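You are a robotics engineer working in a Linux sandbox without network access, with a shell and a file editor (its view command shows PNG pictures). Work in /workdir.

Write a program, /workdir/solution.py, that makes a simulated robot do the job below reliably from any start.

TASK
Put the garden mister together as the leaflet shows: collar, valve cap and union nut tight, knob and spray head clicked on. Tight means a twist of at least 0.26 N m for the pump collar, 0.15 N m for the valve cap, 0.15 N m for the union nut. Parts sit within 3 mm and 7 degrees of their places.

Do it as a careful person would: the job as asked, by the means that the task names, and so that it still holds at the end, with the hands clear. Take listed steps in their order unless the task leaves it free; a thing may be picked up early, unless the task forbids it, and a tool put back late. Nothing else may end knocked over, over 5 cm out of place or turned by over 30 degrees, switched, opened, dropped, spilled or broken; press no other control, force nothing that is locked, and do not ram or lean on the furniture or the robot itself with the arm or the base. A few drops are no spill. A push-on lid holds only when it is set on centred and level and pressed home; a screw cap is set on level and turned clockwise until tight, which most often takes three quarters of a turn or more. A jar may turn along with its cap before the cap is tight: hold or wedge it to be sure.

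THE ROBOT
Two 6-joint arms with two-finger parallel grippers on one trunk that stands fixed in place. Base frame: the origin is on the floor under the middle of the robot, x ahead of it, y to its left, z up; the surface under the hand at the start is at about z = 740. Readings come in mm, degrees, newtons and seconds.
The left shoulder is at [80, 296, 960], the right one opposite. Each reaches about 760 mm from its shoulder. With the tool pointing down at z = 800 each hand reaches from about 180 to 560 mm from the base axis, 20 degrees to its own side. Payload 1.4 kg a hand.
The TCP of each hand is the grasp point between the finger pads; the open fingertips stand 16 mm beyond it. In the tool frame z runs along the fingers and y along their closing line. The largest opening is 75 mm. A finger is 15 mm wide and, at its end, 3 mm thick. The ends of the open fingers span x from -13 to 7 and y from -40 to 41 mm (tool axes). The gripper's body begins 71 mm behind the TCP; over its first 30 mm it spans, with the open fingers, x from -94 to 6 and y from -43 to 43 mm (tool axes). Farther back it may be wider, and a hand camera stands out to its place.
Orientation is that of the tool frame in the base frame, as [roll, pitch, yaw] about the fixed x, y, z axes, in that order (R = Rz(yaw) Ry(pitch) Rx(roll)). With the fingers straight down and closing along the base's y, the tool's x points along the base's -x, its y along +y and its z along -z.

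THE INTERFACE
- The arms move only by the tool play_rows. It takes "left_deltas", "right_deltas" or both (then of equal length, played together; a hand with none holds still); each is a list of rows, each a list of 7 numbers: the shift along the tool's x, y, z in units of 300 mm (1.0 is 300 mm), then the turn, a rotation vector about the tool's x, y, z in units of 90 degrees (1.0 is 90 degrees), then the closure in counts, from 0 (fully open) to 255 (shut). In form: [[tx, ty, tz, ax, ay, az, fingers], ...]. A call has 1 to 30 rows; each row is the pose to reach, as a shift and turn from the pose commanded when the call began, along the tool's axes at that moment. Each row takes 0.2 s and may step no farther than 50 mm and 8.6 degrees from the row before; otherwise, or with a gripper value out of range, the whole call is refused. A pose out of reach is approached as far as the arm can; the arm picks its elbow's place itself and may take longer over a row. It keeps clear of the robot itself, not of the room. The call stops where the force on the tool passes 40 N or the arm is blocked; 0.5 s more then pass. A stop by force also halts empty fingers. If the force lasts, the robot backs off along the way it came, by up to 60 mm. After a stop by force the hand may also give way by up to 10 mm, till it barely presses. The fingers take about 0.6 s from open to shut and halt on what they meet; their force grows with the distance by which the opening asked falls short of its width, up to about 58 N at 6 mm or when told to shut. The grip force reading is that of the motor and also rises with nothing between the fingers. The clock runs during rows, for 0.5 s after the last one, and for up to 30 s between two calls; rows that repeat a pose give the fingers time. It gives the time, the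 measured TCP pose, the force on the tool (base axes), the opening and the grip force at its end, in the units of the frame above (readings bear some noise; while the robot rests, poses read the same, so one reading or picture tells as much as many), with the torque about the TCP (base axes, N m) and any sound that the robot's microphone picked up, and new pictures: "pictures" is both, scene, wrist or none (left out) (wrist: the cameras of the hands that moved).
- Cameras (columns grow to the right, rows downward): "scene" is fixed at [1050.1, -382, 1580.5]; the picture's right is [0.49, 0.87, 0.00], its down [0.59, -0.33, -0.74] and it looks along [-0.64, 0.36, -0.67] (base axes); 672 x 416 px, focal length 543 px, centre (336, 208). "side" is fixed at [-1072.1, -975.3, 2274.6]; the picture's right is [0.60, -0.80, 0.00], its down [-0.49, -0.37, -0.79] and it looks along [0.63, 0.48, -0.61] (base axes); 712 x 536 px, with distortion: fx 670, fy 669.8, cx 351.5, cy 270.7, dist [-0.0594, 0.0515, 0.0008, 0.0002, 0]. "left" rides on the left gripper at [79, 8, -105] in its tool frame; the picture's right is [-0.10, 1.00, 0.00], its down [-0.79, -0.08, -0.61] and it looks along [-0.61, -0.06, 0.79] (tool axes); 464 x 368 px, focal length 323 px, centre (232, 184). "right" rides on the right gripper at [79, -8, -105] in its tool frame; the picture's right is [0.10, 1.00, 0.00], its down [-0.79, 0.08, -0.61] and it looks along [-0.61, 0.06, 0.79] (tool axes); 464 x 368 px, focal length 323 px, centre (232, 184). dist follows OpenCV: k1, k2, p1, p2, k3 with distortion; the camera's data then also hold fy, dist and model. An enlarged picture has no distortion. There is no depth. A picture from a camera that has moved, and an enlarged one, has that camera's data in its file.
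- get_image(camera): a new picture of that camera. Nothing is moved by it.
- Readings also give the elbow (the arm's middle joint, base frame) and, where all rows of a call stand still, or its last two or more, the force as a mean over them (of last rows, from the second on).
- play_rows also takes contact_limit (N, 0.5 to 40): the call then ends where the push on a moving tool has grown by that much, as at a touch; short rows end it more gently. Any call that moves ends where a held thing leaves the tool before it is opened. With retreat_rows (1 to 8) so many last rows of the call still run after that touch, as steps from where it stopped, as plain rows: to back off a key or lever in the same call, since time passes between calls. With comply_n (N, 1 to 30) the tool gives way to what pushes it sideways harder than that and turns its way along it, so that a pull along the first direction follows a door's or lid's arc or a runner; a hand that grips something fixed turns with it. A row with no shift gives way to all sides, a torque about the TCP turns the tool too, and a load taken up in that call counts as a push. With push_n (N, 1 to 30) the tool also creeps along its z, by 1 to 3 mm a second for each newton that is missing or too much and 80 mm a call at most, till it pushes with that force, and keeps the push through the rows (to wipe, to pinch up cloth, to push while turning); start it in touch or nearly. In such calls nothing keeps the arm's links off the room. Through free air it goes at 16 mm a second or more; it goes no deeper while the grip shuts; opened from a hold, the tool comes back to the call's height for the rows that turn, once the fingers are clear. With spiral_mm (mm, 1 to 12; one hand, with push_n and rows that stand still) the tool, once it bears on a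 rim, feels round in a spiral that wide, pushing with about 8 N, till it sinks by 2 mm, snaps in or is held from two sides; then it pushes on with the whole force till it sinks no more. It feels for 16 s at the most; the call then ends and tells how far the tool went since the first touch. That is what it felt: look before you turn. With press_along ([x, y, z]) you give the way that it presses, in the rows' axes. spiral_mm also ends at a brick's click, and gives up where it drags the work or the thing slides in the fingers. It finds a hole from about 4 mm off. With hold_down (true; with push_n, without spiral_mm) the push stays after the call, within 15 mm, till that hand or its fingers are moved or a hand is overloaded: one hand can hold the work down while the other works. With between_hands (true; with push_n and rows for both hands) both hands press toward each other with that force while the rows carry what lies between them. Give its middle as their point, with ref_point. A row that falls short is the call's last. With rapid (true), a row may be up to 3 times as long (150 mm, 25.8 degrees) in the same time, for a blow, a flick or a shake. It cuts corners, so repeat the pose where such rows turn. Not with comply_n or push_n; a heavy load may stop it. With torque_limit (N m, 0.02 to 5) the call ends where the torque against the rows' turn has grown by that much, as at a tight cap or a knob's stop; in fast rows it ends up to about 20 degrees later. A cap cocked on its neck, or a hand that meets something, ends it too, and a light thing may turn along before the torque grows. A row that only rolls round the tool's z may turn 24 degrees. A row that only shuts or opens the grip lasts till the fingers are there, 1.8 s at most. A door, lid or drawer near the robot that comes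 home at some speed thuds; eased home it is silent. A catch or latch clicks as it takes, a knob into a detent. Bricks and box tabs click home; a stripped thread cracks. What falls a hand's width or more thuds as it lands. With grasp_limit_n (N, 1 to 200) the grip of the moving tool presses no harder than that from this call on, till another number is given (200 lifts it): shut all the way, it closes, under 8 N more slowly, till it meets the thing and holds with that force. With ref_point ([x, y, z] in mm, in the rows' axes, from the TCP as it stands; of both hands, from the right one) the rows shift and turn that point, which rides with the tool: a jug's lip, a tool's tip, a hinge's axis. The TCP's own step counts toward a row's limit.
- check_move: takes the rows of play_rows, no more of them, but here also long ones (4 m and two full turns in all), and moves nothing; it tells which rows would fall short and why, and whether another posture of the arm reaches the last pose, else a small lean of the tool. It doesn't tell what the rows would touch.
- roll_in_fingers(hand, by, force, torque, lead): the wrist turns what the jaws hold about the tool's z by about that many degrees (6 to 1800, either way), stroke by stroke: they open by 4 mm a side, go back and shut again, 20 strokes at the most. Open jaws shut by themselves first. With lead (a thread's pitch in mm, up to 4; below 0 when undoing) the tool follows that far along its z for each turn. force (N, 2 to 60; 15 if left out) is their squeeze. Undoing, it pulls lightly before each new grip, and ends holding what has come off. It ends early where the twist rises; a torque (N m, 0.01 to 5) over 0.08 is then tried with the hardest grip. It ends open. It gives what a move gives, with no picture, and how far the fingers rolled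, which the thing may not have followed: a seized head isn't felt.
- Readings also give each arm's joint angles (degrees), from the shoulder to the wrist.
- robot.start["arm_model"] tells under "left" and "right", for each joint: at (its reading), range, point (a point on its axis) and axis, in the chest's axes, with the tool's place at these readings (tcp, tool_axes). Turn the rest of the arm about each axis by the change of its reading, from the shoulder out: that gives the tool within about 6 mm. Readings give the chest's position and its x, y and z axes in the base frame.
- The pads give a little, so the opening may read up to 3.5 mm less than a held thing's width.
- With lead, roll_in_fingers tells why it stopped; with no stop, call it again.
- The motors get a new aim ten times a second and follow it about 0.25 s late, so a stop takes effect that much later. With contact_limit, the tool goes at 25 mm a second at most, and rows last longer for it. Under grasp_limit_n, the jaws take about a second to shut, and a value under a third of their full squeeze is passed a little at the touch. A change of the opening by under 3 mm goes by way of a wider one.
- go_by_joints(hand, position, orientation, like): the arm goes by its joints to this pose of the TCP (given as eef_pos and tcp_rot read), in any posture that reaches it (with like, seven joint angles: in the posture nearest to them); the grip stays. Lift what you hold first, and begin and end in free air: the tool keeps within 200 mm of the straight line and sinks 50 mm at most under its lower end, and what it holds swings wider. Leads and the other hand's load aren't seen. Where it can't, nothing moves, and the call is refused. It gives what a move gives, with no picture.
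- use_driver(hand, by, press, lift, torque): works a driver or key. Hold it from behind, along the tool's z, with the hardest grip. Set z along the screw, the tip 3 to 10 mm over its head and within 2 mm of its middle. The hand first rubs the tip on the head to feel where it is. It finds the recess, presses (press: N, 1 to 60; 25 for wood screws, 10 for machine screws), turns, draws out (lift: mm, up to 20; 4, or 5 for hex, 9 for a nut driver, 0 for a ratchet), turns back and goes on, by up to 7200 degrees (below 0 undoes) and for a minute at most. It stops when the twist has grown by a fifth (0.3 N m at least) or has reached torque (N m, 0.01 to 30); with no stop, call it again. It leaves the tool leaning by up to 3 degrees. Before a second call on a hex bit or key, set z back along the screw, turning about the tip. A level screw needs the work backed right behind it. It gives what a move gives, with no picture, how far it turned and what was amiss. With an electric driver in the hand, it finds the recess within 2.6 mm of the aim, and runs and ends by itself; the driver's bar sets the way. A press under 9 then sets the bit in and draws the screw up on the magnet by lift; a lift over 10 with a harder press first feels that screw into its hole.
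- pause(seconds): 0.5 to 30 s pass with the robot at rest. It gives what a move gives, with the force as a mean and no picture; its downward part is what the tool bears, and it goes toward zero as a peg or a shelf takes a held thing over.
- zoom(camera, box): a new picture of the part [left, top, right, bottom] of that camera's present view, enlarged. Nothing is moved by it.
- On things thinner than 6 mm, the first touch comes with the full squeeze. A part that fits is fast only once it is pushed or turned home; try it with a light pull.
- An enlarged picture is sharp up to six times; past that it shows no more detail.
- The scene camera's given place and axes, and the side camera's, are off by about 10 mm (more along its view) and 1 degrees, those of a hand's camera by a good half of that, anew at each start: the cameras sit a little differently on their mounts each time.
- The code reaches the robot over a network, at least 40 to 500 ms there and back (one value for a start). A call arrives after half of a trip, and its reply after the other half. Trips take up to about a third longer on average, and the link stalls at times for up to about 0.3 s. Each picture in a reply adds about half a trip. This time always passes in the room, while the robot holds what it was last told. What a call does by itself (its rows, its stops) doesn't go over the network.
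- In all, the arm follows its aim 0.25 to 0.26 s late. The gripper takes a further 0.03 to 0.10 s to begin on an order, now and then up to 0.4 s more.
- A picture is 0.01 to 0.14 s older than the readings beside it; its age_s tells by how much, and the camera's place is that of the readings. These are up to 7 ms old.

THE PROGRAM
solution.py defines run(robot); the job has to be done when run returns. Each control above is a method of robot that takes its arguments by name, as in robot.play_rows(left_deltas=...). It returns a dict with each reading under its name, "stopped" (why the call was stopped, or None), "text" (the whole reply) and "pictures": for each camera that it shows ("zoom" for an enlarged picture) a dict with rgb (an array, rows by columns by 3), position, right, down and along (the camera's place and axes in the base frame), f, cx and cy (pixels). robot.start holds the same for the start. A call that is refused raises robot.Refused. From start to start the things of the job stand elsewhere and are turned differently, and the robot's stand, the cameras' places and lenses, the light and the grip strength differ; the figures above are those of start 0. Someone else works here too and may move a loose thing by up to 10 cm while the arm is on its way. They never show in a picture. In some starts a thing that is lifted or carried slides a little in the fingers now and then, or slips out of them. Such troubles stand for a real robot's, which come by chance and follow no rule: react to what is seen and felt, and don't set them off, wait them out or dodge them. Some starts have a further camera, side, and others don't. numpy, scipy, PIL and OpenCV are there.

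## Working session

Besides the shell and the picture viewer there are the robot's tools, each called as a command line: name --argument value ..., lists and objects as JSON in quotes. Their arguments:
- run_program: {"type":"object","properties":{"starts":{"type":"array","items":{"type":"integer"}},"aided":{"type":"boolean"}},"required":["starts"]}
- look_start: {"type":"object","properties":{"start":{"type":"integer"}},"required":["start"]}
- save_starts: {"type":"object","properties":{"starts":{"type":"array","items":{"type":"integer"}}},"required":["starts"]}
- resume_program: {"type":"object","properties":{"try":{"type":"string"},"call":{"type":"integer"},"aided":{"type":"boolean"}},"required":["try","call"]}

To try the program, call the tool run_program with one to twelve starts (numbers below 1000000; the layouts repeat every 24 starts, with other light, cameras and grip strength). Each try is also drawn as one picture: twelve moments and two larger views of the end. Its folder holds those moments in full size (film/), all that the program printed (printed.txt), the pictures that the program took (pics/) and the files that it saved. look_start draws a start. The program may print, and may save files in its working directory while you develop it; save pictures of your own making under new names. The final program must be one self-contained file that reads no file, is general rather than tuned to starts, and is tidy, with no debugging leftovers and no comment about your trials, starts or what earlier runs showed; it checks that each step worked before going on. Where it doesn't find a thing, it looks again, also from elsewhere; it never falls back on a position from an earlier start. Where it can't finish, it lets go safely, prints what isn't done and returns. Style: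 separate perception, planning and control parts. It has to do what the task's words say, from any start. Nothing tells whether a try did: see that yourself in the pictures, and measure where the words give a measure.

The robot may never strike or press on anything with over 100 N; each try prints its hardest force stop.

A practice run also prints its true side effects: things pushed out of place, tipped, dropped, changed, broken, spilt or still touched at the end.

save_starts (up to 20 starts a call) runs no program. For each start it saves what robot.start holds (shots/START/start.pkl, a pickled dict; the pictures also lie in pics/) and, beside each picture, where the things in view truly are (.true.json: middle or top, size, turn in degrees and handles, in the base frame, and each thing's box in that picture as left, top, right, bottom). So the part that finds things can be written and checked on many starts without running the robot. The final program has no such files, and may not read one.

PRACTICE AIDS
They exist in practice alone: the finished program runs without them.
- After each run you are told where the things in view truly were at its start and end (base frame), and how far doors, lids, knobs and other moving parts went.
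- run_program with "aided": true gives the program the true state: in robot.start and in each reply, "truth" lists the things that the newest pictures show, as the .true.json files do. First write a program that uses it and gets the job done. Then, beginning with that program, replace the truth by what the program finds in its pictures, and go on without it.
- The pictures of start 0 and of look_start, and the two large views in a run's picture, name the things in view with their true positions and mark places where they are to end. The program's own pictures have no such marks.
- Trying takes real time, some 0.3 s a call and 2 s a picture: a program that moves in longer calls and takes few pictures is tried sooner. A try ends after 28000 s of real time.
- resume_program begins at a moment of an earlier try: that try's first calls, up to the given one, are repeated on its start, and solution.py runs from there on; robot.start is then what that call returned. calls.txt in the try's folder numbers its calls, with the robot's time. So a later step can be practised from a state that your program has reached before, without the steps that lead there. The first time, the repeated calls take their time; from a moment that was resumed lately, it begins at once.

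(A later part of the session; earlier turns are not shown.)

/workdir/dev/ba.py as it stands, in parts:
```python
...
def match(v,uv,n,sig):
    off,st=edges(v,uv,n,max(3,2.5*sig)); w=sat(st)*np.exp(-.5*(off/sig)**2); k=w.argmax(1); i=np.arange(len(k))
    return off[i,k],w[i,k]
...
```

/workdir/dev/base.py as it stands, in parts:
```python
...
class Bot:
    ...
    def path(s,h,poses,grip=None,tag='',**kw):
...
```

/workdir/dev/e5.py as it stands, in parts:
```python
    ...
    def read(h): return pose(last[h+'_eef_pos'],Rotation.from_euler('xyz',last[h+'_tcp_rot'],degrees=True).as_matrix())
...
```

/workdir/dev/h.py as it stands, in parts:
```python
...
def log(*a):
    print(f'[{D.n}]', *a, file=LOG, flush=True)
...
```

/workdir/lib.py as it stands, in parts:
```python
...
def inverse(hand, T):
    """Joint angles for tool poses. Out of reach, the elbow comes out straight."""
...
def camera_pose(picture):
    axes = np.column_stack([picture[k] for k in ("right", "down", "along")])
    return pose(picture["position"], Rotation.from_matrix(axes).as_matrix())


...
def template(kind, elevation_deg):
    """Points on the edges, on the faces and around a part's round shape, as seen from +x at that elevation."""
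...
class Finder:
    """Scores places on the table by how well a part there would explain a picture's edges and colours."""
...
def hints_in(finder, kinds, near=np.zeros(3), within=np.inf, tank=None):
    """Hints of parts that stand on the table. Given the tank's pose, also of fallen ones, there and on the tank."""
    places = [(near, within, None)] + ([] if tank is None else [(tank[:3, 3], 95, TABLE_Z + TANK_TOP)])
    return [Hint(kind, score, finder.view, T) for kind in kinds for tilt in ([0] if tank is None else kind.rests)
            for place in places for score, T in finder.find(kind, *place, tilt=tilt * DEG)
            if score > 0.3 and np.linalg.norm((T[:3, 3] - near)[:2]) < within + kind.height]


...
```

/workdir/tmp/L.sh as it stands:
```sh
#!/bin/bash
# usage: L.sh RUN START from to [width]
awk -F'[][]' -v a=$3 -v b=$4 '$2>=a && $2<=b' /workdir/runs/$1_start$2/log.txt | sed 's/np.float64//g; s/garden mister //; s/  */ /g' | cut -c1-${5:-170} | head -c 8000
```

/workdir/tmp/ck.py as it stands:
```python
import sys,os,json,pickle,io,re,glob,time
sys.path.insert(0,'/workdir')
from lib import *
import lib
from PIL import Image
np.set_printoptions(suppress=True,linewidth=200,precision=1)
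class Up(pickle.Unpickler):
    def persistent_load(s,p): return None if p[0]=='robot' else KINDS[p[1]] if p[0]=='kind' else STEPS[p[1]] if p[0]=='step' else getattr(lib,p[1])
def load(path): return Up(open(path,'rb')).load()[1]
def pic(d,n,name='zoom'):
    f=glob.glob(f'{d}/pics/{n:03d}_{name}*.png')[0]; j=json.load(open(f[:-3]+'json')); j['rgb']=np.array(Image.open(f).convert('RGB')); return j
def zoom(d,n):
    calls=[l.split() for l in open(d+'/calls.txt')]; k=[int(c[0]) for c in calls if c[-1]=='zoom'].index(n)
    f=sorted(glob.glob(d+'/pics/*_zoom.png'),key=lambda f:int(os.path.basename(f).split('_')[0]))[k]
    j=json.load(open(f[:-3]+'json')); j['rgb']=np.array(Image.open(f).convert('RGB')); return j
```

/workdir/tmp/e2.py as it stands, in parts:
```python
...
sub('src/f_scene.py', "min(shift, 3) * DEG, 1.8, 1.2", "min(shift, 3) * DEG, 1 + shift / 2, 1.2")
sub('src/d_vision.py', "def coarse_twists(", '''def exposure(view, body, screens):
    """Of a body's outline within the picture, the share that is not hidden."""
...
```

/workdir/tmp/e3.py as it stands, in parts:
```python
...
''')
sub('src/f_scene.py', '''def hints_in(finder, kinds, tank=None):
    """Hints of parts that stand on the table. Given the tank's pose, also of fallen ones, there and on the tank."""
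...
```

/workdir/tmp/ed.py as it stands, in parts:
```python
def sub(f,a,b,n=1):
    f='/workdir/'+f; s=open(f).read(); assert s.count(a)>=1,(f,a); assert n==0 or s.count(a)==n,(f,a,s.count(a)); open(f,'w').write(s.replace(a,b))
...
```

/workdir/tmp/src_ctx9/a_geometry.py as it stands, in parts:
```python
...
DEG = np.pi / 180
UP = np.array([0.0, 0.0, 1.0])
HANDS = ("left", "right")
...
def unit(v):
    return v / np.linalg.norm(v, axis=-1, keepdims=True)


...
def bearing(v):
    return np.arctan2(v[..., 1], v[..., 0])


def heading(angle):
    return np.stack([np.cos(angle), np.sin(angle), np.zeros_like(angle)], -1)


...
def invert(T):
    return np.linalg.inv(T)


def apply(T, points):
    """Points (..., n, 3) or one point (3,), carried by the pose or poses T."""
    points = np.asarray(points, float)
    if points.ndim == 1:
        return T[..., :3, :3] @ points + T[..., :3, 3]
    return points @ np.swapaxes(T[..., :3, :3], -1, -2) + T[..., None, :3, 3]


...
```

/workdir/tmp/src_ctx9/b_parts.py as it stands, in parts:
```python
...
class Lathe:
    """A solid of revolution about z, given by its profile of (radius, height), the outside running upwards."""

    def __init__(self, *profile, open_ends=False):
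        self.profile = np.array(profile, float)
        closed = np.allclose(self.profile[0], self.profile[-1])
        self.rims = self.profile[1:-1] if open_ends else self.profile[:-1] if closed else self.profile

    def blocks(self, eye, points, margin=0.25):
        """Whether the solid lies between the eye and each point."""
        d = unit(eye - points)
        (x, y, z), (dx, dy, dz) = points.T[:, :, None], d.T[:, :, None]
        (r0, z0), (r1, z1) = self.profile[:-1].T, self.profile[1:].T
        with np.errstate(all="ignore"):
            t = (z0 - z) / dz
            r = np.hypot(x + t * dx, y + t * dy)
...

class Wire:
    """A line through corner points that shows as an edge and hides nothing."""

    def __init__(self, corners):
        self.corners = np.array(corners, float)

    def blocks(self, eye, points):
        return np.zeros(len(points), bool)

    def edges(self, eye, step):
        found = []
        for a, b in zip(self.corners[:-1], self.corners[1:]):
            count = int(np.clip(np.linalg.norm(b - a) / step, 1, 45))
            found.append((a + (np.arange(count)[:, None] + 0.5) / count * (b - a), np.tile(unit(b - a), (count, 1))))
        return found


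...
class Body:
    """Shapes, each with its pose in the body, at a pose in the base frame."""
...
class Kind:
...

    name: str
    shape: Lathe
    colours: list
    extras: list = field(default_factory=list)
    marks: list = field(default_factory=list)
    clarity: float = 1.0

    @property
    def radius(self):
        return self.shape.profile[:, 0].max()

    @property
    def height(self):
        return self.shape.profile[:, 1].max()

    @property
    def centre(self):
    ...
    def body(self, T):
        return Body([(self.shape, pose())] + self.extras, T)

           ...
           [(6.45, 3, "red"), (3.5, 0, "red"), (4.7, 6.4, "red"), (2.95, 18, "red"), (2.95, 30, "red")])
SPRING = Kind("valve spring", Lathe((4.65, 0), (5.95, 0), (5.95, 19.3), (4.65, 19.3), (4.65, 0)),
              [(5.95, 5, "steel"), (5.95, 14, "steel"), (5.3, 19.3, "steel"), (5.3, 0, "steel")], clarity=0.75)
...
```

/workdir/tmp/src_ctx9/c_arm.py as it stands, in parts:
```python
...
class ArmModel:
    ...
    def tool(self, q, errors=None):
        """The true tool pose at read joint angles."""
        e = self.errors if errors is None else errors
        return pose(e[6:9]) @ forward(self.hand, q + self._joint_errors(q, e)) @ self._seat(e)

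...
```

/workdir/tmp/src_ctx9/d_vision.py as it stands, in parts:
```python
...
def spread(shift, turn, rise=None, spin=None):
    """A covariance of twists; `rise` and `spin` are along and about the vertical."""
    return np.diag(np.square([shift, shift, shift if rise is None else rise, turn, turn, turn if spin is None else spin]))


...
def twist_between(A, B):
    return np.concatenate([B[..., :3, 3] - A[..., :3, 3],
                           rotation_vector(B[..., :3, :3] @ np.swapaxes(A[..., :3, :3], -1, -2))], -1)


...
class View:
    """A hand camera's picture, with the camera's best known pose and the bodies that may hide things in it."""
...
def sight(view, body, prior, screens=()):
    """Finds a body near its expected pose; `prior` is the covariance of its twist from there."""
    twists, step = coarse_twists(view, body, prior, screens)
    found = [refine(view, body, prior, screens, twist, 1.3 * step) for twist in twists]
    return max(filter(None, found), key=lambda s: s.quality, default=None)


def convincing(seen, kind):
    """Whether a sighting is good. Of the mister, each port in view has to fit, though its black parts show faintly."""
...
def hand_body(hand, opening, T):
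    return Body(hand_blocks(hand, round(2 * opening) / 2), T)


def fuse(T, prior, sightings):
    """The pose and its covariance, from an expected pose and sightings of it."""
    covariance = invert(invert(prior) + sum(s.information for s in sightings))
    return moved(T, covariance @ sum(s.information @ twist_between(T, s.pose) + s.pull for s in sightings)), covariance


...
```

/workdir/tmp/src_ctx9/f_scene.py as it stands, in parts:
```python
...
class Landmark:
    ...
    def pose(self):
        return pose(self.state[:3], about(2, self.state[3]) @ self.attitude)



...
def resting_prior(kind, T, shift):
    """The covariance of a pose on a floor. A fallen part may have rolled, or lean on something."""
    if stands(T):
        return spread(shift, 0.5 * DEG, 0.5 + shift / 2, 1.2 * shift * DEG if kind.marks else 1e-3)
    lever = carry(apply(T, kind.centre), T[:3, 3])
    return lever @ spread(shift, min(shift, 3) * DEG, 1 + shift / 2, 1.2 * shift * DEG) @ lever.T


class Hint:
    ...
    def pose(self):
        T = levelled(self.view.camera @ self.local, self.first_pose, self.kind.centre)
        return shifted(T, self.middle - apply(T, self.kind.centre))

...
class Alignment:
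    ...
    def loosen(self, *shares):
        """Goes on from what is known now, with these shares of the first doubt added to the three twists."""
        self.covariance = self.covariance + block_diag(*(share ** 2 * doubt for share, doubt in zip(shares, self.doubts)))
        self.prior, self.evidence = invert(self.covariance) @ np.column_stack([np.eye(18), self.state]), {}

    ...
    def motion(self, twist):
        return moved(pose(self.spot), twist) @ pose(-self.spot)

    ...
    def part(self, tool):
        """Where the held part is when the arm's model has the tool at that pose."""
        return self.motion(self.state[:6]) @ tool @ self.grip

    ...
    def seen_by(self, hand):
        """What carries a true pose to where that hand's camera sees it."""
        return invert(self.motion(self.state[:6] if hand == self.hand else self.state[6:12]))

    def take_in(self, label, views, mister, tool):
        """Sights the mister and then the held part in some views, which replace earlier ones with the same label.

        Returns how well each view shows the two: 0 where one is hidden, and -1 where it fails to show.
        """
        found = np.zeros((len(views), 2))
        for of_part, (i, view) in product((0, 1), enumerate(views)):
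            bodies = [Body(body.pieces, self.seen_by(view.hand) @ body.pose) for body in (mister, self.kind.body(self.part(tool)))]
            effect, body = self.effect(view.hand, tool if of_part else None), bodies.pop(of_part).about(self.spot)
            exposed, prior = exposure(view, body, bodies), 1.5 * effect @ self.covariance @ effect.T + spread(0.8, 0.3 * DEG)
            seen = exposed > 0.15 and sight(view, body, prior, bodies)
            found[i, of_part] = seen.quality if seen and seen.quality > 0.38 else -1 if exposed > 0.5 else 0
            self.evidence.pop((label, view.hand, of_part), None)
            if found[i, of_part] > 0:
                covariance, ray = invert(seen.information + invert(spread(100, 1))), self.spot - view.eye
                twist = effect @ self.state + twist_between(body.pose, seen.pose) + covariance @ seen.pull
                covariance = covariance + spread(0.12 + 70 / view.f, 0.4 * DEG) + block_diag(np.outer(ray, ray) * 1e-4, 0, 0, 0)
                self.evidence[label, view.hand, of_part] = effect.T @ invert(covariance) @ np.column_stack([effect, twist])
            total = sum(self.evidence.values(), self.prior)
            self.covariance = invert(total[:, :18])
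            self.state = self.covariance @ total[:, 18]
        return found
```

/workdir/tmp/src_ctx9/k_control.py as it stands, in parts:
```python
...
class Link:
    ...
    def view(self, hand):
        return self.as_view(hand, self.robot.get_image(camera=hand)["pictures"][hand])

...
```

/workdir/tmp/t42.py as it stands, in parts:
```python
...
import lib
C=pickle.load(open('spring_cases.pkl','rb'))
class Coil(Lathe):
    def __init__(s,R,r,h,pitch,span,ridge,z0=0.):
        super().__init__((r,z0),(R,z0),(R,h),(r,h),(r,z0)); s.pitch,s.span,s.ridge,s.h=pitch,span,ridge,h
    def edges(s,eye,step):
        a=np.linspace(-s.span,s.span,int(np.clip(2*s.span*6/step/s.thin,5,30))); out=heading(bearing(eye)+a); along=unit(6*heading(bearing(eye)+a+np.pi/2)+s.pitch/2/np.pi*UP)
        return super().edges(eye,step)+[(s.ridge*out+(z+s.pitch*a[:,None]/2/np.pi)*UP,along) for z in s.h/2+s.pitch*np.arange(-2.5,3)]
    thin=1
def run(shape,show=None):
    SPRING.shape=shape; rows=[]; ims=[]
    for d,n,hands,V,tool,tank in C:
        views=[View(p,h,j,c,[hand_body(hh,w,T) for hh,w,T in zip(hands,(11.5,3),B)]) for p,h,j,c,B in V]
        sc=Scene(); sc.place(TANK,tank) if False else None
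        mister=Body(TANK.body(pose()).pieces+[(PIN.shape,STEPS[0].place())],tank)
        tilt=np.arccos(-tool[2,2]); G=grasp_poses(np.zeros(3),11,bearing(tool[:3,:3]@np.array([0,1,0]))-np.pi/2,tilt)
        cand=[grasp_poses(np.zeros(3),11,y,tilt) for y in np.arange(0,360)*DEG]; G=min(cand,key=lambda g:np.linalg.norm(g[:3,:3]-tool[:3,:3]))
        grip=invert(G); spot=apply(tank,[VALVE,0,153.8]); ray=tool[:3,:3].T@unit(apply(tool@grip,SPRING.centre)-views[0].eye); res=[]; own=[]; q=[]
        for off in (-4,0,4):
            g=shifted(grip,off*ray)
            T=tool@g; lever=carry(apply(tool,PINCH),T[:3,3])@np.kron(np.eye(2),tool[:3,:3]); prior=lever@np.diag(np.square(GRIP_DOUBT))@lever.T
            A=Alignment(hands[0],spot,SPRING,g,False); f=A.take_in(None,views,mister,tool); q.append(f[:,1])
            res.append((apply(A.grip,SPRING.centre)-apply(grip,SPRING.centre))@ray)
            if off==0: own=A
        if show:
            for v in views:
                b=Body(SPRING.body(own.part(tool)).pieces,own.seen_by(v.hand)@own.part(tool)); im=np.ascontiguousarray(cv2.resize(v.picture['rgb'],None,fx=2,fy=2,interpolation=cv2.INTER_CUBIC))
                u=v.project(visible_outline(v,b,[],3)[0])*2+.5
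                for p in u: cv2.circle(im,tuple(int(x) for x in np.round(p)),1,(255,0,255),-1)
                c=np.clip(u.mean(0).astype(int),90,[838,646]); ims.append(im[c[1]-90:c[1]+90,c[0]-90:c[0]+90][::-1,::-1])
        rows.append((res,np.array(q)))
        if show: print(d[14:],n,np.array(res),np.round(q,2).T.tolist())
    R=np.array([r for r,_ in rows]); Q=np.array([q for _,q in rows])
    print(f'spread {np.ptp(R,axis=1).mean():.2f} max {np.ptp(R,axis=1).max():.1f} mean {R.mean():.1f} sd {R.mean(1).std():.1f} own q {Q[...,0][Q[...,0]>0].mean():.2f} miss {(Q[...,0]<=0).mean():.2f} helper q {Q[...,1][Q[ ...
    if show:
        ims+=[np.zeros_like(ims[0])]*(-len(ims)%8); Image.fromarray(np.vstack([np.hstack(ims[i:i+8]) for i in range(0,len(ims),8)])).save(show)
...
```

View /workdir/tmp/v.png

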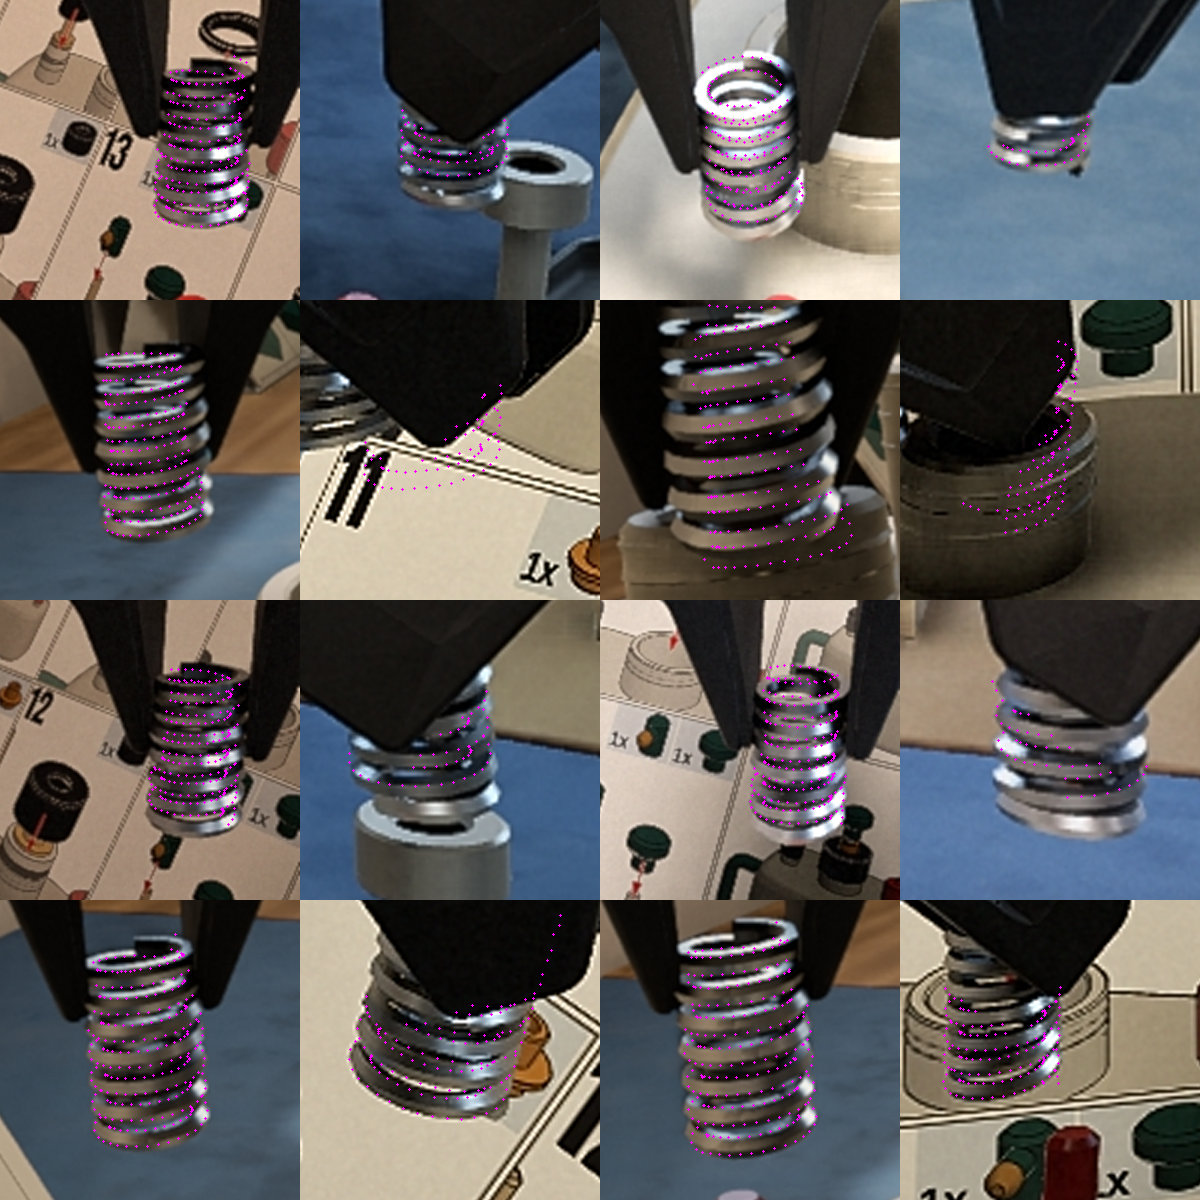

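```bash
cd /workdir/tmp; cat > e1.py <<'EOF'
from ed import sub
sub('src/b_parts.py','''    """A solid of revolution about z, given by its profile of (radius, height), the outside running upwards."""

    def __init__(self, *profile, open_ends=False):
        self.profile = np.array(profile, float)''','''    """A solid of revolution about z, given by its profile of (radius, height), the outside running upwards.

    `ragged` is the share by which the size that it shows in a picture may be off.
    """

    def __init__(self, *profile, open_ends=False, ragged=0.0):
        self.profile, self.ragged = np.array(profile, float), ragged''')
sub('src/b_parts.py','(4.65, 19.3), (4.65, 0)),','(4.65, 19.3), (4.65, 0), ragged=0.06),')
sub('src/d_vision.py','''    @property
    def weak_side(self):''','''    def measurement(self, origin, size_doubt):
        """The twist that the picture alone suggests, and its covariance if the body's size is unsure by some share."""
        covariance, ray = invert(self.information + invert(spread(100, 1))), origin - self.view.eye
        return covariance @ self.pull, covariance + block_diag(np.outer(ray, ray) * size_doubt ** 2, 0, 0, 0)

    @property
    def weak_side(self):''')
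sub('src/d_vision.py','''    return max(filter(None, found), key=lambda s: s.quality, default=None)


def convincing''','''    seen = max(filter(None, found), key=lambda s: s.quality, default=None)
    if seen and (ragged := getattr(body.pieces[0][0], "ragged", 0)):
        twist, covariance = seen.measurement(seen.pose[:3, 3], ragged)
        seen.information = invert(covariance + spread(0.3, 3 * DEG, 1.0))
        seen.pull = seen.information @ twist
    return seen


def convincing''')
sub('src/f_scene.py','''                covariance, ray = invert(seen.information + invert(spread(100, 1))), self.spot - view.eye
                twist = effect @ self.state + twist_between(body.pose, seen.pose) + covariance @ seen.pull
                covariance = covariance + spread(0.12 + 70 / view.f, 0.4 * DEG) + block_diag(np.outer(ray, ray) * 1e-4, 0, 0, 0)
''','''                twist, covariance = seen.measurement(self.spot, 0.01)
                twist = twist + effect @ self.state + twist_between(body.pose, seen.pose)
                covariance = covariance + spread(0.12 + 70 / view.f, 0.4 * DEG)
''')
sub('src/f_scene.py','''            bodies = [Body(body.pieces, self.seen_by(view.hand) @ body.pose) for body in (mister, self.kind.body(self.part(tool)))]
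''','''            view.screens[HANDS.index(self.hand)].pose = self.seen_by(view.hand) @ self.motion(self.state[:6]) @ tool
            bodies = [Body(body.pieces, self.seen_by(view.hand) @ body.pose) for body in (mister, self.kind.body(self.part(tool)))]
''')
EOF
python3 e1.py; cd ..; ./build.sh dev/h.py dev/x9.py; cd tmp; python3 - <<'EOF'
s=open('t42.py').read()
s=s.replace("views=[View(p,h,j,c,[hand_body(hh,w,T) for hh,w,T in zip(hands,(11.5,3),B)]) for p,h,j,c,B in V]","views=[View(p,h,j,c,[hand_body(hh,w,T) for hh,w,T in sorted(zip(hands,(11.5,3),B),key=lambda x:HANDS.index(x[0]))]) for p,h,j,c,B in V]")
s=s.replace("C=pickle.load(open('spring_cases.pkl','rb'))","C=[c for c in pickle.load(open('spring_cases.pkl','rb')) if '035_start5' not in c[0]]")
s=s.replace("(r,z0)); s.pitch","(r,z0),ragged=.06); s.pitch")
open('t42.py','w').write(s)
EOF
cat > t43.py <<'EOF'
from t42 import *
old=SPRING.shape; ct=lib.coarse_twists
for cnt in (3,10):
    lib.coarse_twists=lambda *a: ct(*a,count=cnt)
    for sh in (old,Coil(5.85,4.65,19.3,2.83,70*DEG,6.15)):
        t=time.time(); run(sh,'v.png' if cnt==10 else None); print(cnt,time.time()-t)
EOF
OMP_NUM_THREADS=1 python3 t43.py
```

```text
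spread 5.14 max 10.8 mean -1.9 sd 0.7 own q 0.58 miss 0.00 helper q 0.62 miss 0.06
3 10.312349796295166
spread 5.42 max 11.8 mean -2.0 sd 0.8 own q 0.56 miss 0.00 helper q 0.60 miss 0.06
3 10.62061858177185
035_start1 103 [-3.8 -1.9  0.2] [[0.63, 0.6, 0.61], [0.7, 0.66, 0.63]]
035_start3 120 [-4.9 -3.  -0.9] [[0.66, 0.64, 0.61], [0.58, 0.57, 0.57]]
036_start1 97 [-6.8 -5.1  4. ] [[0.63, 0.63, 0.67], [0.7, 0.66, -1.0]]
036_start2 91 [-2.9 -1.5  1.2] [[0.57, 0.51, 0.48], [0.77, 0.61, 0.72]]
036_start5 101 [-3.8 -2.  -0.1] [[0.54, 0.54, 0.59], [0.61, 0.64, 0.61]]
036_start5 126 [-3.1 -2.5  0.2] [[0.53, 0.54, 0.59], [0.56, 0.54, 0.53]]
spread 5.00 max 10.8 mean -2.0 sd 0.6 own q 0.59 miss 0.00 helper q 0.63 miss 0.06
10 27.071420192718506
035_start1 103 [-3.9 -2.  -0. ] [[0.56, 0.57, 0.6], [0.63, 0.65, 0.57]]
035_start3 120 [-5.4 -3.4 -1. ] [[0.65, 0.63, 0.62], [0.61, 0.6, 0.5]]
036_start1 97 [-7.3 -5.6  4. ] [[0.62, 0.62, 0.54], [0.62, 0.61, -1.0]]
036_start2 91 [-2.5 -0.1  1.7] [[0.58, 0.56, 0.55], [0.65, 0.65, 0.63]]
036_start5 101 [-4.6 -2.4 -0.6] [[0.52, 0.51, 0.53], [0.62, 0.58, 0.52]]
036_start5 126 [-3.3 -1.6 -0.1] [[0.51, 0.51, 0.53], [0.63, 0.68, 0.59]]
spread 5.20 max 11.4 mean -2.1 sd 1.0 own q 0.57 miss 0.00 helper q 0.61 miss 0.06
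10 29.298753023147583
```

```bash
cd /workdir/tmp; python3 - <<'EOF'
s=open('t42.py').read()
s=s.replace("res.append((apply(A.grip,SPRING.centre)-apply(grip,SPRING.centre))@ray)","res.append((A.part(tool)[:3,3]-(tool@grip)[:3,3])@unit((tool[:3,:3]@ray)*[1,1,0]))")
s=s.replace("f=A.take_in(None,views,mister,tool); q","""f=A.take_in(None,views,mister,tool)
            if (f[:,1]<0).any():
                B=copy(A); B.loosen(1,1,3.5); g2=B.take_in(None,views,mister,tool)
                if g2.sum()>f.sum()+1.2: f,A=g2,B
            q""")
open('t42.py','w').write(s)
EOF
cat > t43.py <<'EOF'
from t42 import *
old=SPRING.shape; ct=lib.coarse_twists
for cnt in (3,8):
    lib.coarse_twists=lambda *a: ct(*a,count=cnt)
    for sh in (old,Coil(5.85,4.65,19.3,2.83,70*DEG,6.15)):
        t=time.time(); run(sh,'v.png' if sh is old else None); print(cnt,time.time()-t)
EOF
OMP_NUM_THREADS=1 python3 t43.py
```

```text
035_start1 103 [-4.1 -3.5 -3. ] [[0.63, 0.6, 0.61], [0.66, 0.67, 0.63]]
035_start3 120 [-4.3 -4.6 -4.2] [[0.59, 0.64, 0.61], [0.57, 0.56, 0.48]]
036_start1 97 [-8.7 -7.6  3.6] [[0.63, 0.63, 0.67], [0.64, 0.75, -1.0]]
036_start2 91 [-2.8 -3.5 -1. ] [[0.57, 0.51, 0.48], [0.77, 0.6, 0.72]]
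036_start5 101 [-3.6 -3.  -2.1] [[0.52, 0.53, 0.59], [0.61, 0.59, 0.6]]
036_start5 126 [-1.6 -1.1 -0.4] [[0.53, 0.53, 0.56], [0.56, 0.56, 0.52]]
spread 3.17 max 12.3 mean -3.1 sd 1.1 own q 0.58 miss 0.00 helper q 0.62 miss 0.06
3 11.318676948547363
spread 1.19 max 2.0 mean -4.1 sd 2.5 own q 0.56 miss 0.00 helper q 0.60 miss 0.00
3 11.313091516494751
035_start1 103 [-4.1 -3.5 -3. ] [[0.63, 0.6, 0.61], [0.67, 0.66, 0.63]]
035_start3 120 [-5.3 -4.7 -2.7] [[0.66, 0.64, 0.61], [0.58, 0.57, 0.57]]
036_start1 97 [-8.8 -8.2 -2.1] [[0.63, 0.63, 0.6], [0.7, 0.66, 0.44]]
036_start2 91 [-2.8 -3.5 -1. ] [[0.57, 0.51, 0.48], [0.77, 0.61, 0.72]]
036_start5 101 [-3.6 -2.8 -2.3] [[0.53, 0.54, 0.59], [0.61, 0.64, 0.61]]
036_start5 126 [-1.6 -1.1 -1.9] [[0.53, 0.53, 0.59], [0.56, 0.56, 0.53]]
spread 2.49 max 6.7 mean -3.5 sd 1.5 own q 0.58 miss 0.00 helper q 0.62 miss 0.00
8 23.43413519859314
spread 1.01 max 1.8 mean -4.2 sd 2.5 own q 0.57 miss 0.00 helper q 0.61 miss 0.00
8 24.320319652557373
```

```bash
cd /workdir/tmp; cat > e2.py <<'EOF'
from ed import sub
sub('src/b_parts.py','''    """A solid of revolution about z, given by its profile of (radius, height), the outside running upwards.

    `ragged` is the share by which the size that it shows in a picture may be off.
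    """

    def __init__(self, *profile, open_ends=False, ragged=0.0):
        self.profile, self.ragged = np.array(profile, float), ragged''','''    """A solid of revolution about z, given by its profile of (radius, height), the outside running upwards."""

    def __init__(self, *profile, open_ends=False):
        self.profile = np.array(profile, float)''')
sub('src/b_parts.py','''class Wire:''','''class Coil(Lathe):
    """A tube wound from wire. Its turns show as edges on the side of the eye, and its outline is ragged."""

    def __init__(self, inner, outer, height, pitch):
        super().__init__((inner, 0), (outer, 0), (outer, height), (inner, height), (inner, 0))
        self.ridge, self.rise, self.turns = outer + 0.3, pitch / (2 * np.pi), np.arange(0.9 * pitch, height - pitch / 2, pitch)

    def edges(self, eye, step):
        angles = np.linspace(-70, 70, int(np.clip(15 / step, 5, 30))) * DEG
        arc = self.ridge * heading(bearing(eye) + angles) + np.outer(self.rise * angles, UP)
        return super().edges(eye, step) + [(arc + z * UP, unit(np.gradient(arc, axis=0))) for z in self.turns]


class Wire:''')
sub('src/b_parts.py','Lathe((4.65, 0), (5.95, 0), (5.95, 19.3), (4.65, 19.3), (4.65, 0), ragged=0.06),','Coil(4.65, 5.85, 19.3, 2.83),')
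sub('src/d_vision.py','''    if seen and (ragged := getattr(body.pieces[0][0], "ragged", 0)):
        twist, covariance = seen.measurement(seen.pose[:3, 3], ragged)
''','''    if seen and isinstance(body.pieces[0][0], Coil):
        twist, covariance = seen.measurement(seen.pose[:3, 3], 0.06)
''')
EOF
python3 e2.py; cd ..; ./build.sh dev/h.py dev/x9.py; cd tmp; sed -n '/^def template/,$p' ../src/e_detect.py; sed -n '/^def hints_in/,/^def /p' ../src/f_scene.py
```

```text
def template(kind, elevation_deg):
    """Points on the edges, on the faces and around a part's round shape, as seen from +x at that elevation."""
    elevation = elevation_deg * DEG
    eye = kind.centre + 350 * np.array([np.cos(elevation), 0, np.sin(elevation)])
    body = Body([(kind.shape, pose())], pose())
    points, tangents = body.outline(eye, 2)
    keep = np.linspace(0, len(points) - 1, 70).astype(int)
    angles = (np.arange(8) + 0.5) * np.pi / 4
    spots = np.concatenate([r * heading(angles) + z * UP for r, z, _ in kind.colours])
    colours = np.repeat([COLOURS.index(c) for _, _, c in kind.colours], len(angles))
    seen = ~body.blocks(eye, spots)
    aside = unit(np.cross(tangents, eye - points))
    around = np.concatenate([points + side * 6 * aside for side in (-1, 1)])
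    for shift in (0, 4, -4):
        around = around[~body.blocks(eye, 2 * (around + shift * unit(around - kind.centre)) - eye)]
    around = around[np.linspace(0, len(around) - 1, 24).astype(int)]
    return points[keep], tangents[keep], spots[seen], colours[seen], around


def possible_turns(T):
    """The ways in which a part that is not round can be turned about its axis. A lying one rests on its nozzle."""
    poses = T @ pose(rot=about(2, np.arange(0, 360, 3) * DEG))
    return poses if abs(T[2, 2]) > 0.95 else np.array(
        [min(poses[side * poses[:, 2, 1] > 0], key=lambda U: abs(U[2, 0] + 0.15)) for side in (-1, 1)])


class Finder:
    """Scores places on the table by how well a part there would explain a picture's edges and colours."""

    def __init__(self, view):
        self.view, self.colours, self.edges = view, colour_maps(view), view.widened_edge_maps(3)
        self.clutter = self.edges.mean(0, keepdims=True)
        coarse = np.stack(np.meshgrid(*(np.arange(3.0, n, 4) for n in view.size)), -1)
        clear = view.shows(view.eye + 260 * view.rays(coarse.reshape(-1, 2))).reshape(coarse.shape[:2])
        self.clear = cv2.resize(np.uint8(clear), tuple(view.size), interpolation=cv2.INTER_NEAREST)

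    def mean(self, maps, layers, pixels):
        """Mean of the maps over each row of pixels; what cannot be seen counts for a little less."""
        x, y = np.moveaxis(np.clip(pixels + 0.5, 0, self.view.size - 1).astype(int), -1, 0)
        clear = self.clear[y, x]
        return (maps[layers, y, x] * clear).sum(-1) / np.maximum(clear.sum(-1), 0.8 * clear.shape[-1])

    def facing(self, kind, middles, axis):
        """Poses of a part with its middle at some points, its axis along a direction and its x towards the camera."""
        aside = unit(np.cross(axis, self.view.eye - middles))
        return pose(middles - kind.centre[2] * axis, np.stack(np.broadcast_arrays(np.cross(aside, axis), aside, axis), -1))

    def score(self, kind, middles, axis):
        view, scores, poses = self.view, np.zeros(len(middles)), self.facing(kind, middles, axis)
        elevations = np.rint(np.arcsin(unit(view.eye - middles) @ axis) / DEG / 8).astype(int) * 8
        for elevation in np.unique(elevations):
            points, tangents, spots, colours, around = template(kind, elevation)
            group = np.flatnonzero(elevations == elevation)
            colour = self.mean(self.colours, colours, view.project(apply(poses[group], spots)))
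            group, colour = group[colour > 0.3], colour[colour > 0.3]
            pixels, ahead = (view.project(apply(poses[group], p)) for p in (points, points + tangents))
            edges = self.mean(self.edges, direction_bins(ahead - pixels), pixels)
            pixels = view.project(apply(poses[group], around))
            if kind.colours[0][2] != "white":
                colour -= 0.6 * self.mean(self.colours, colours[0], pixels)
            scores[group] = np.sqrt(np.maximum(colour, 0)) * (edges - 0.5 * self.mean(self.clutter, 0, pixels))
        return scores

    def best_turn(self, kind, T):
        """The pose and score of a part that is not round, turned about its axis so that its extras and marks fit best."""
        view = self.view
        poses = possible_turns(T)
        spots = np.array([m[:3] for m in kind.marks], float)
        colours = np.array([COLOURS.index(m[3]) for m in kind.marks])
        scores = sum(self.mean(self.colours, c, view.project(apply(poses, spots[colours == c])))
                     for c in np.unique(colours)) / 4
        for i in np.flatnonzero(scores > 0.5 * scores.max()):
            points, tangents = Body(kind.extras, poses[i]).outline(view.eye, 5)
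            pixels = view.project(points)
            scores[i] += self.mean(self.edges, direction_bins(view.project(points + tangents) - pixels), pixels)
        return poses[scores.argmax()], scores.max()

    def find(self, kind, near, within, floor=None, count=3, tilt=0.0):
        """The best places as (score, pose) for a part that rests on a floor at some tilt."""
        view, lies = self.view, 0 < tilt < np.pi
        rays = view.rays(np.stack(np.meshgrid(*(np.arange(1.0, n, 2 + lies) for n in view.size)), -1).reshape(-1, 2))
        height = (floor or foot_level(kind)) + kind.clearing(tilt, kind.centre[2])
        depth = (height - view.eye[2]) / np.minimum(rays[:, 2], -1e-3)
        middles = view.eye + depth[:, None] * rays
        keep = (depth > 60) & (depth < 650) & ((middles[:, :2] > WORK_AREA[0]) & (middles[:, :2] < WORK_AREA[1])).all(1)
        keep &= np.linalg.norm(middles[:, :2] - near[:2], axis=1) < within
        yaws = np.arange(0, 2 * np.pi, 5 / max(kind.centre[2], kind.radius)) if lies else np.zeros(1)
        middles, axes, found = middles[keep], np.sin(tilt) * heading(yaws) + np.cos(tilt) * UP, []
        scores = np.array([self.score(kind, middles, axis) for axis in axes])
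        while len(found) < count and (score := scores.max(initial=0)) > 0.2:
            axis, middle = (options[i] for options, i in zip((axes, middles), np.argwhere(scores == score)[0]))
            T = self.facing(kind, middle, axis)
            T, turn_score = self.best_turn(kind, T) if kind.marks else (T, score)
            found.append((np.sqrt(score * turn_score), T))
            scores[:, np.linalg.norm(middles - middle, axis=1) < 2 * kind.radius] = 0
        return sorted(found, key=lambda f: -f[0])


TRAY_SIZE, TRAY_RIM_Z = np.array([330.0, 260.0]), 753.0
TRAY_RIM = [(Block(box(np.array([-length, length]) / 2, (width / 2 - 6, width / 2), (0, TRAY_RIM_Z - TABLE_Z))),
             pose(rot=about(2, i * np.pi / 2))) for i, (length, width) in enumerate([TRAY_SIZE, TRAY_SIZE[::-1]] * 2)]
LEAFLET_WIDTH = 420.0
LEAFLET = Block([(x, side * LEAFLET_WIDTH / 2, z) for side in (-1, 1) for x, z in ((0, 0), (185, 236), (185, 0))])


def find_furniture(finders, tank):
    """Poses of the two trays and of the leaflet's lower edge, from where the table's blue is covered."""
    cell = 3.0
    x, y = np.meshgrid(np.arange(100, 1000, cell), np.arange(-780, 780, cell), indexing="ij")
    ground = np.stack([x, y, np.full_like(x, 747)], -1)
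    blueness = {hand: np.full(x.shape, np.nan) for hand in HANDS}
    for finder in finders:
        view = finder.view
        pixels = view.project(ground).astype(np.float32)
        seen = (cv2.remap(finder.clear, pixels, None, cv2.INTER_NEAREST) > 0) & (unit(view.eye - ground)[..., 2] > 0.45)
        colour = np.log(cv2.remap(view.image, pixels, None, cv2.INTER_LINEAR) + 8)
        blueness[view.hand][seen] = np.fmax(blueness[view.hand], colour[..., 2] - colour[..., 0])[seen]
    covered = np.fmin(*(2 * ramp(b - np.nanpercentile(b[(x > 330) & (abs(y) < 560)], 70), -0.15, -0.4) - 1
                        for b in blueness.values()))
    covered = np.nan_to_num(covered).astype(np.float32)

    def best_place(half_size, allowed, open_back=False):
        found = []
        offsets = np.stack(np.meshgrid(*[np.arange(-85, 86) * cell] * 2, indexing="ij"), -1)
        for yaw in np.arange(-16, 17) * DEG:
            local = offsets @ about(2, yaw)[:2, :2]
            outside = (abs(local) - half_size).max(-1)
            kernel = -np.sign(outside) * (abs(outside) < 18) * (local[..., 0] < (0 if open_back else np.inf))
            scores = np.where(allowed, cv2.filter2D(covered, -1, np.float32(kernel), borderType=cv2.BORDER_CONSTANT), -1e9)
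            found.append((scores.max(), pose([x.flat[scores.argmax()], y.flat[scores.argmax()], TABLE_Z], about(2, yaw))))
        return max(found, key=lambda f: f[0])[1]

    trays = [best_place(TRAY_SIZE / 2, (side * (y - tank[1]) > 150) & (x < 700)) for side in (1, -1)]
    leaflet = best_place([50, LEAFLET_WIDTH / 2], (x > tank[0] + 130) & (abs(y - tank[1]) < 200), open_back=True)
    return trays, leaflet @ pose([-50, 0, 0])


def hints_in(finder, kinds, near=np.zeros(3), within=np.inf, tank=None):
    """Hints of parts that stand on the table. Given the tank's pose, also of fallen ones, there and on the tank."""
    places = [(near, within, None)] + ([] if tank is None else [(tank[:3, 3], 95, TABLE_Z + TANK_TOP)])
    return [Hint(kind, score, finder.view, T) for kind in kinds for tilt in ([0] if tank is None else kind.rests)
            for place in places for score, T in finder.find(kind, *place, tilt=tilt * DEG)
            if score > 0.3 and np.linalg.norm((T[:3, 3] - near)[:2]) < within + kind.height]


def unexplained(hints, body, cloud=np.zeros((0, 3))):
```

```bash
cd /workdir/tmp; cat > t45.py <<'EOF'
from ck import *
import lib
new=SPRING.shape; old=Lathe((4.65, 0), (5.95, 0), (5.95, 19.3), (4.65, 19.3), (4.65, 0))
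def images(d):
    fs=sorted([f for f in glob.glob(d+'/pics/*_left.png')+glob.glob(d+'/pics/*_right.png')],key=lambda f:int(os.path.basename(f).split('_')[0]))
    for f in fs:
        if os.path.basename(f).startswith('000'): continue
        j=json.load(open(f[:-3]+'json')); j['rgb']=np.array(Image.open(f).convert('RGB')); yield f,j,('left' if '_left' in f else 'right')
def mkview(L,p,h,op=3):
    J=inverse(h,camera_pose(p)@invert(L.given_mount[h])); T=L.arms[h].tool(J); return View(p,h,J,T@L.arms[h].mount,[hand_body(h,op,T)])
if __name__=='__main__':
  for d in sorted(glob.glob('/workdir/runs/03[56]_*')):
    job=load(d+'/ck_survey.pkl'); T=job.scene.loose[SPRING].pose; F=[Finder(mkview(job.link,p,h)) for _,(f,p,h) in zip(range(14),images(d))]
    out=[]
    for sh in (old,new):
        SPRING.shape=sh; template.cache_clear(); H=[x for f in F for x in hints_in(f,[SPRING])]
        near=[np.linalg.norm((x.middle-T[:3,3])[:2])<18 for x in H]
        out.append((np.round(sorted([x.score for x,n in zip(H,near) if n])[::-1][:3],2).tolist(),np.round(sorted([x.score for x,n in zip(H,near) if not n])[::-1][:3],2).tolist()))
    print(d[14:],*out,flush=True)
EOF
OMP_NUM_THREADS=1 python3 t45.py
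```

```text
035_start1 ([0.63, 0.52, 0.49], [0.56, 0.55, 0.5]) ([0.6, 0.5, 0.5], [0.6, 0.55, 0.54])
035_start10 ([0.65, 0.61, 0.55], [0.58, 0.48, 0.47]) ([0.6, 0.56, 0.51], [0.6, 0.53, 0.5])
035_start3 ([0.59, 0.56, 0.53], [0.61, 0.52, 0.52]) ([0.57, 0.55, 0.53], [0.55, 0.48, 0.47])
035_start5 ([0.72, 0.71], [0.6, 0.55, 0.53]) ([0.67, 0.66], [0.57, 0.53, 0.49])
036_start1 ([0.58, 0.57, 0.54], [0.59, 0.58, 0.51]) ([0.6, 0.52, 0.47], [0.61, 0.52, 0.51])
036_start2 ([0.59, 0.53, 0.53], [0.5, 0.5, 0.5]) ([0.56, 0.5, 0.47], [0.55, 0.54, 0.5])
036_start3 ([0.58, 0.56, 0.51], [0.61, 0.56, 0.54]) ([0.57, 0.54, 0.48], [0.54, 0.48, 0.48])
036_start5 ([0.73, 0.73, 0.46], [0.59, 0.55, 0.54]) ([0.67, 0.66], [0.54, 0.54, 0.46])
```

```bash
cd /workdir; tmp/L.sh 036 3 90 420 170 | grep -v align | cut -c1-170 | head -64
```

```text
[94] feel sink 129 short -0.3 doubt 0.28 F [-0.7 -0.3 -1. ] M [0.0, 0.01, 0.0] w 4.9 g 21.5
[95] feel sink 115 short 0.8 doubt 0.28 F [-0.1 -0.2 0.5] M [0.01, -0.01, -0.01] w 4.9 g 21.4
[99] inspect left tank [484.1 72. 739.9] 0.50/1.0 [-0.6 2.3 4.5]
[100] SEAT valve pin 0.70/0.5 [0.2 0.7 0.8] true 0.0 0 
[100] DONE valve pin 59s clock 161.9 tank ([504.0, 45.0, 811.0], 98.0) 
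[100] checkpoint pin
[100] ===== valve spring ('right', 0, 0, -0.5, False) at [ 572.5 -222.2 753.6] tilt 0 true ([588.0, -222.0, 754.0], [744.0, 764.0], 118.0, 0) 3s
[104] inspect right valve spring [ 572.5 -222.2 743.9] 0.44/1.0 [ 6.7 -4.8 -3.1]
[106] inspect right valve spring [ 579. -227. 740.8] 0.36/1.0 [-0.4 -1.4 -0.4]
[110] grip right 11.9 {'grasp_limit_n': 12} 8.2 [ 3.6 -1. 2.4]
[118] truth ('valve spring', ([567.0, -289.0, 750.0], [742.0, 758.0], 66.0, 90))
[118] TROUBLE injected drop ([567.0, -289.0, 750.0], [742.0, 758.0], 66.0, 90)
[123] inspect left tank [483.3 76.3 740. ] 0.34/0.7 REJECT
[124] inspect left tank [483.3 76.3 740. ] 0.55/0.7 [ 0.4 -7.4 2. ]
[125] inspect left tank [483.8 69. 742. ] 0.60/0.7 [ 0.3 -0.5 -0.1]
[128] inspect right valve spring [ 545.8 -291.8 742. ] 0.30/1.0 REJECT
[128] hint valve spring 0.42 [ 545.8 -291.8 751.6] tilt 0 -> None
[129] inspect right valve spring [ 562.3 -298.8 748. ] 0.35/1.0 [-0.3 3.6 -1.6]
[130] inspect right valve spring [ 545.9 -288.7 748. ] 0.34/1.0 [-1.2 0.7 1.5]
[130] hint valve spring 0.54 [ 554.1 -293.7 748. ] tilt 90 -> None
[131] inspect right valve spring [ 489.5 -185.3 742. ] 0.21/1.0 REJECT
[131] hint valve spring 0.44 [ 489.5 -185.3 751.6] tilt 0 -> None
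[132] inspect right valve spring [ 495.7 -191. 748. ] 0.26/1.0 REJECT
[133] inspect right valve spring [ 486.4 -174.1 748. ] 0.27/1.0 REJECT
[133] hint valve spring 0.48 [ 491.1 -182.6 748. ] tilt 90 -> None
[136] inspect right valve spring [ 552.1 -296. 742. ] 0.28/1.0 REJECT
[136] hint valve spring 0.53 [ 552.1 -296. 751.6] tilt 0 -> None
[137] inspect right valve spring [ 543.8 -290.7 748. ] 0.36/1.0 [ 0.8 1.8 -4.1]
[138] inspect right valve spring [ 559.9 -301.4 748. ] 0.38/1.0 [ 2.4 4.1 -4.5]
[138] hint valve spring 0.61 [ 551.9 -296. 748. ] tilt 90 -> ((0.38), array([ 553.7, -293.1, 743.3]), 91)
[138] SEARCH ['valve spring'] missing [] 13 calls 10s true ([567.0, -289.0, 750.0], [742.0, 758.0], 66.0, 90)
[138] ===== valve spring ('right', 46, 0, -8.6, False) at [ 553.7 -293.1 743.3] tilt 91 true ([567.0, -289.0, 750.0], [742.0, 758.0], 66.0, 90) 2s
[139] MOVED valve spring [567.0, -289.0, 750.0] -> [626.0, -328.0, 750.0] tilt 90
[140] inspect right valve spring [ 562.4 -297.2 743.5] 0.01/1.0 REJECT
[141] inspect right valve spring [ 562.4 -297.2 743.5] 0.11/1.0 REJECT
[141] TROUBLE the valve spring is not where it was ([626.0, -328.0, 750.0], [742.0, 758.0], 66.0, 90)
[144] inspect right valve spring [ 606.5 -330.4 742. ] 0.19/1.0 REJECT
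[144] hint valve spring 0.49 [ 606.5 -330.4 751.6] tilt 0 -> None
[145] inspect right valve spring [ 618.2 -335.8 742. ] 0.22/1.0 REJECT
[145] hint valve spring 0.42 [ 618.2 -335.8 751.6] tilt 0 -> None
[146] inspect right valve spring [ 608.3 -329.6 748. ] 0.42/1.0 [-1.8 0.9 2.5]
[147] inspect right valve spring [ 624.4 -340.2 748. ] 0.43/1.0 [2.1 1.6 1.9]
[147] hint valve spring 0.56 [ 616.4 -334.9 748. ] tilt 90 -> ((0.43), array([ 617.9, -334.3, 750.5]), 87)
[147] SEARCH ['valve spring'] missing [] 5 calls 3s true ([626.0, -328.0, 750.0], [742.0, 758.0], 66.0, 90)
[147] ===== valve spring ('right', 42, 0, -7.4, False) at [ 617.9 -334.3 750.5] tilt 87 true ([626.0, -328.0, 750.0], [742.0, 758.0], 66.0, 90) 2s
[149] inspect right valve spring [ 626.5 -338.6 749.9] 0.45/1.0 [-1.8 -1.9 -2.1]
[151] inspect right valve spring [ 624.7 -340.5 747.8] 0.35/1.0 [0.4 0.5 2.9]
[157] grip right 10.8 {'grasp_limit_n': 12} 20.5 [-1.4 0.9 2.9]
[160] load valve spring 0.43/0.9 0.41/1.0 [-1.9 -0.3 -1.2] [-0.1 4. -0.2] w 10.8 true ([626.0, -329.0, 772.0], [764.0, 780.0], 67.0, 91)
[160] PUTDOWN right [ 540.8 -250.4 749.9] tilt 86
[162] load valve spring 0.51/0.9 0.45/0.9 [2.1 0.5 0.9] [-0.5 1.8 -0.2] w 10.8 true ([552.0, -262.0, 775.0], [767.0, 784.0], -180.0, 89)
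[173] inspect right valve spring [ 543.6 -243.9 748. ] 0.41/1.0 [-0.2 -5.5 3.9]
[174] inspect right valve spring [ 542.7 -263.1 748. ] 0.40/1.0 [-0.6 -5.5 3.2]
[174] hint valve spring 0.73 [ 543.2 -253.5 748. ] tilt 90 -> ((0.41), array([ 542.8, -259. , 751.5]), 92)
[174] SEARCH ['valve spring'] missing [] 4 calls 3s true ([558.0, -262.0, 750.0], [742.0, 758.0], 177.0, 90)
[174] ===== valve spring ('right', 77, 0, -3.8, True) at [ 542.8 -259. 751.5] tilt 92 true ([558.0, -262.0, 750.0], [742.0, 758.0], 177.0, 90) 1s
[177] inspect right valve spring [ 543.4 -249.4 751.8] 0.35/1.0 [-0.8 -2.6 -4.1]
[179] inspect right valve spring [ 542.7 -252. 747.7] 0.32/1.0 REJECT
[181] inspect right valve spring [ 542.7 -252. 747.7] 0.36/1.0 [-0.1 -2.8 0.2]
[187] MOVED dip tube [599.0, -183.0, 802.0] -> [600.0, -178.0, 803.0] tilt 1
[188] MOVED valve spring [560.0, -258.0, 750.0] -> [578.0, -193.0, 750.0] tilt 90
[188] MOVED dip tube [600.0, -178.0, 803.0] -> [610.0, -172.0, 802.0] tilt 0
[188] MOVED riser pipe [484.0, -220.0, 781.0] -> [494.0, -214.0, 781.0] tilt 0
[188] MOVED spray head [530.0, -150.0, 759.0] -> [539.0, -144.0, 759.0] tilt 0
```

```bash
cd /workdir/tmp; cat > t46.py <<'EOF'
from t45 import *
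for d in sorted(glob.glob('/workdir/runs/03[56]_*')):
    job=load(d+'/ck_survey.pkl'); T0=job.scene.loose[SPRING].pose; out=[]
    for l in open(d+'/log.txt'):
        if 'TROUBLE' in l or 'load valve spring' in l: break
        m=re.match(r'\[(\d+)\] inspect (\w+) valve spring \[([^\]]+)\]',l)
        if not m: continue
        p=np.array(m[3].split(),float); v=mkview(job.link,zoom(d,int(m[1])),m[2],3 if int(m[1])<60 else 30); r=[]
        for sh in (old,new):
            SPRING.shape=sh; pr=resting_prior(SPRING,pose(p),3.5 if int(m[1])>60 else 6); s=sight(v,SPRING.body(pose(p)),pr)
            r.append(s and f'{s.quality:.2f} z{fuse(pose(p),pr,[s])[0][2,3]-T0[2,3]:.1f}')
        out.append(('T' if np.linalg.norm((p-T0[:3,3])[:2])<18 else 'F')+f'{m[1]} {r[0]}>{r[1]}')
    print(d[14:],' | '.join(out),flush=True)
EOF
OMP_NUM_THREADS=1 python3 t46.py
```

```text
035_start1 T47 0.58 z2.6>0.54 z-1.5 | T88 0.41 z-4.1>0.42 z-0.1 | T90 0.38 z0.0>0.40 z-0.2
035_start10 T51 0.48 z1.7>0.56 z1.6
035_start3 T48 0.56 z1.3>0.47 z-2.8 | T86 0.38 z-3.2>0.34 z0.3 | T88 0.37 z-2.5>0.31 z-1.6
035_start5 T50 0.58 z0.8>0.54 z1.9
036_start1 T46 0.58 z1.3>0.52 z-1.8 | T84 0.43 z-4.6>0.39 z-0.3 | T86 0.37 z-1.9>0.39 z-3.5
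036_start2 T46 0.56 z3.3>0.60 z3.1 | T76 0.44 z2.7>0.45 z2.0 | T78 0.40 z-1.0>0.37 z2.2
036_start3 T50 0.58 z1.2>0.47 z-3.2 | T104 0.43 z-3.2>0.38 z0.6 | T106 0.36 z-3.9>0.30 z-3.2
036_start5 T49 0.58 z2.4>0.57 z2.4 | T85 0.36 z5.8>0.39 z4.5 | T87 0.31 z6.4>0.36 z5.7 | T89 0.39 z6.9>0.38 z6.4
```

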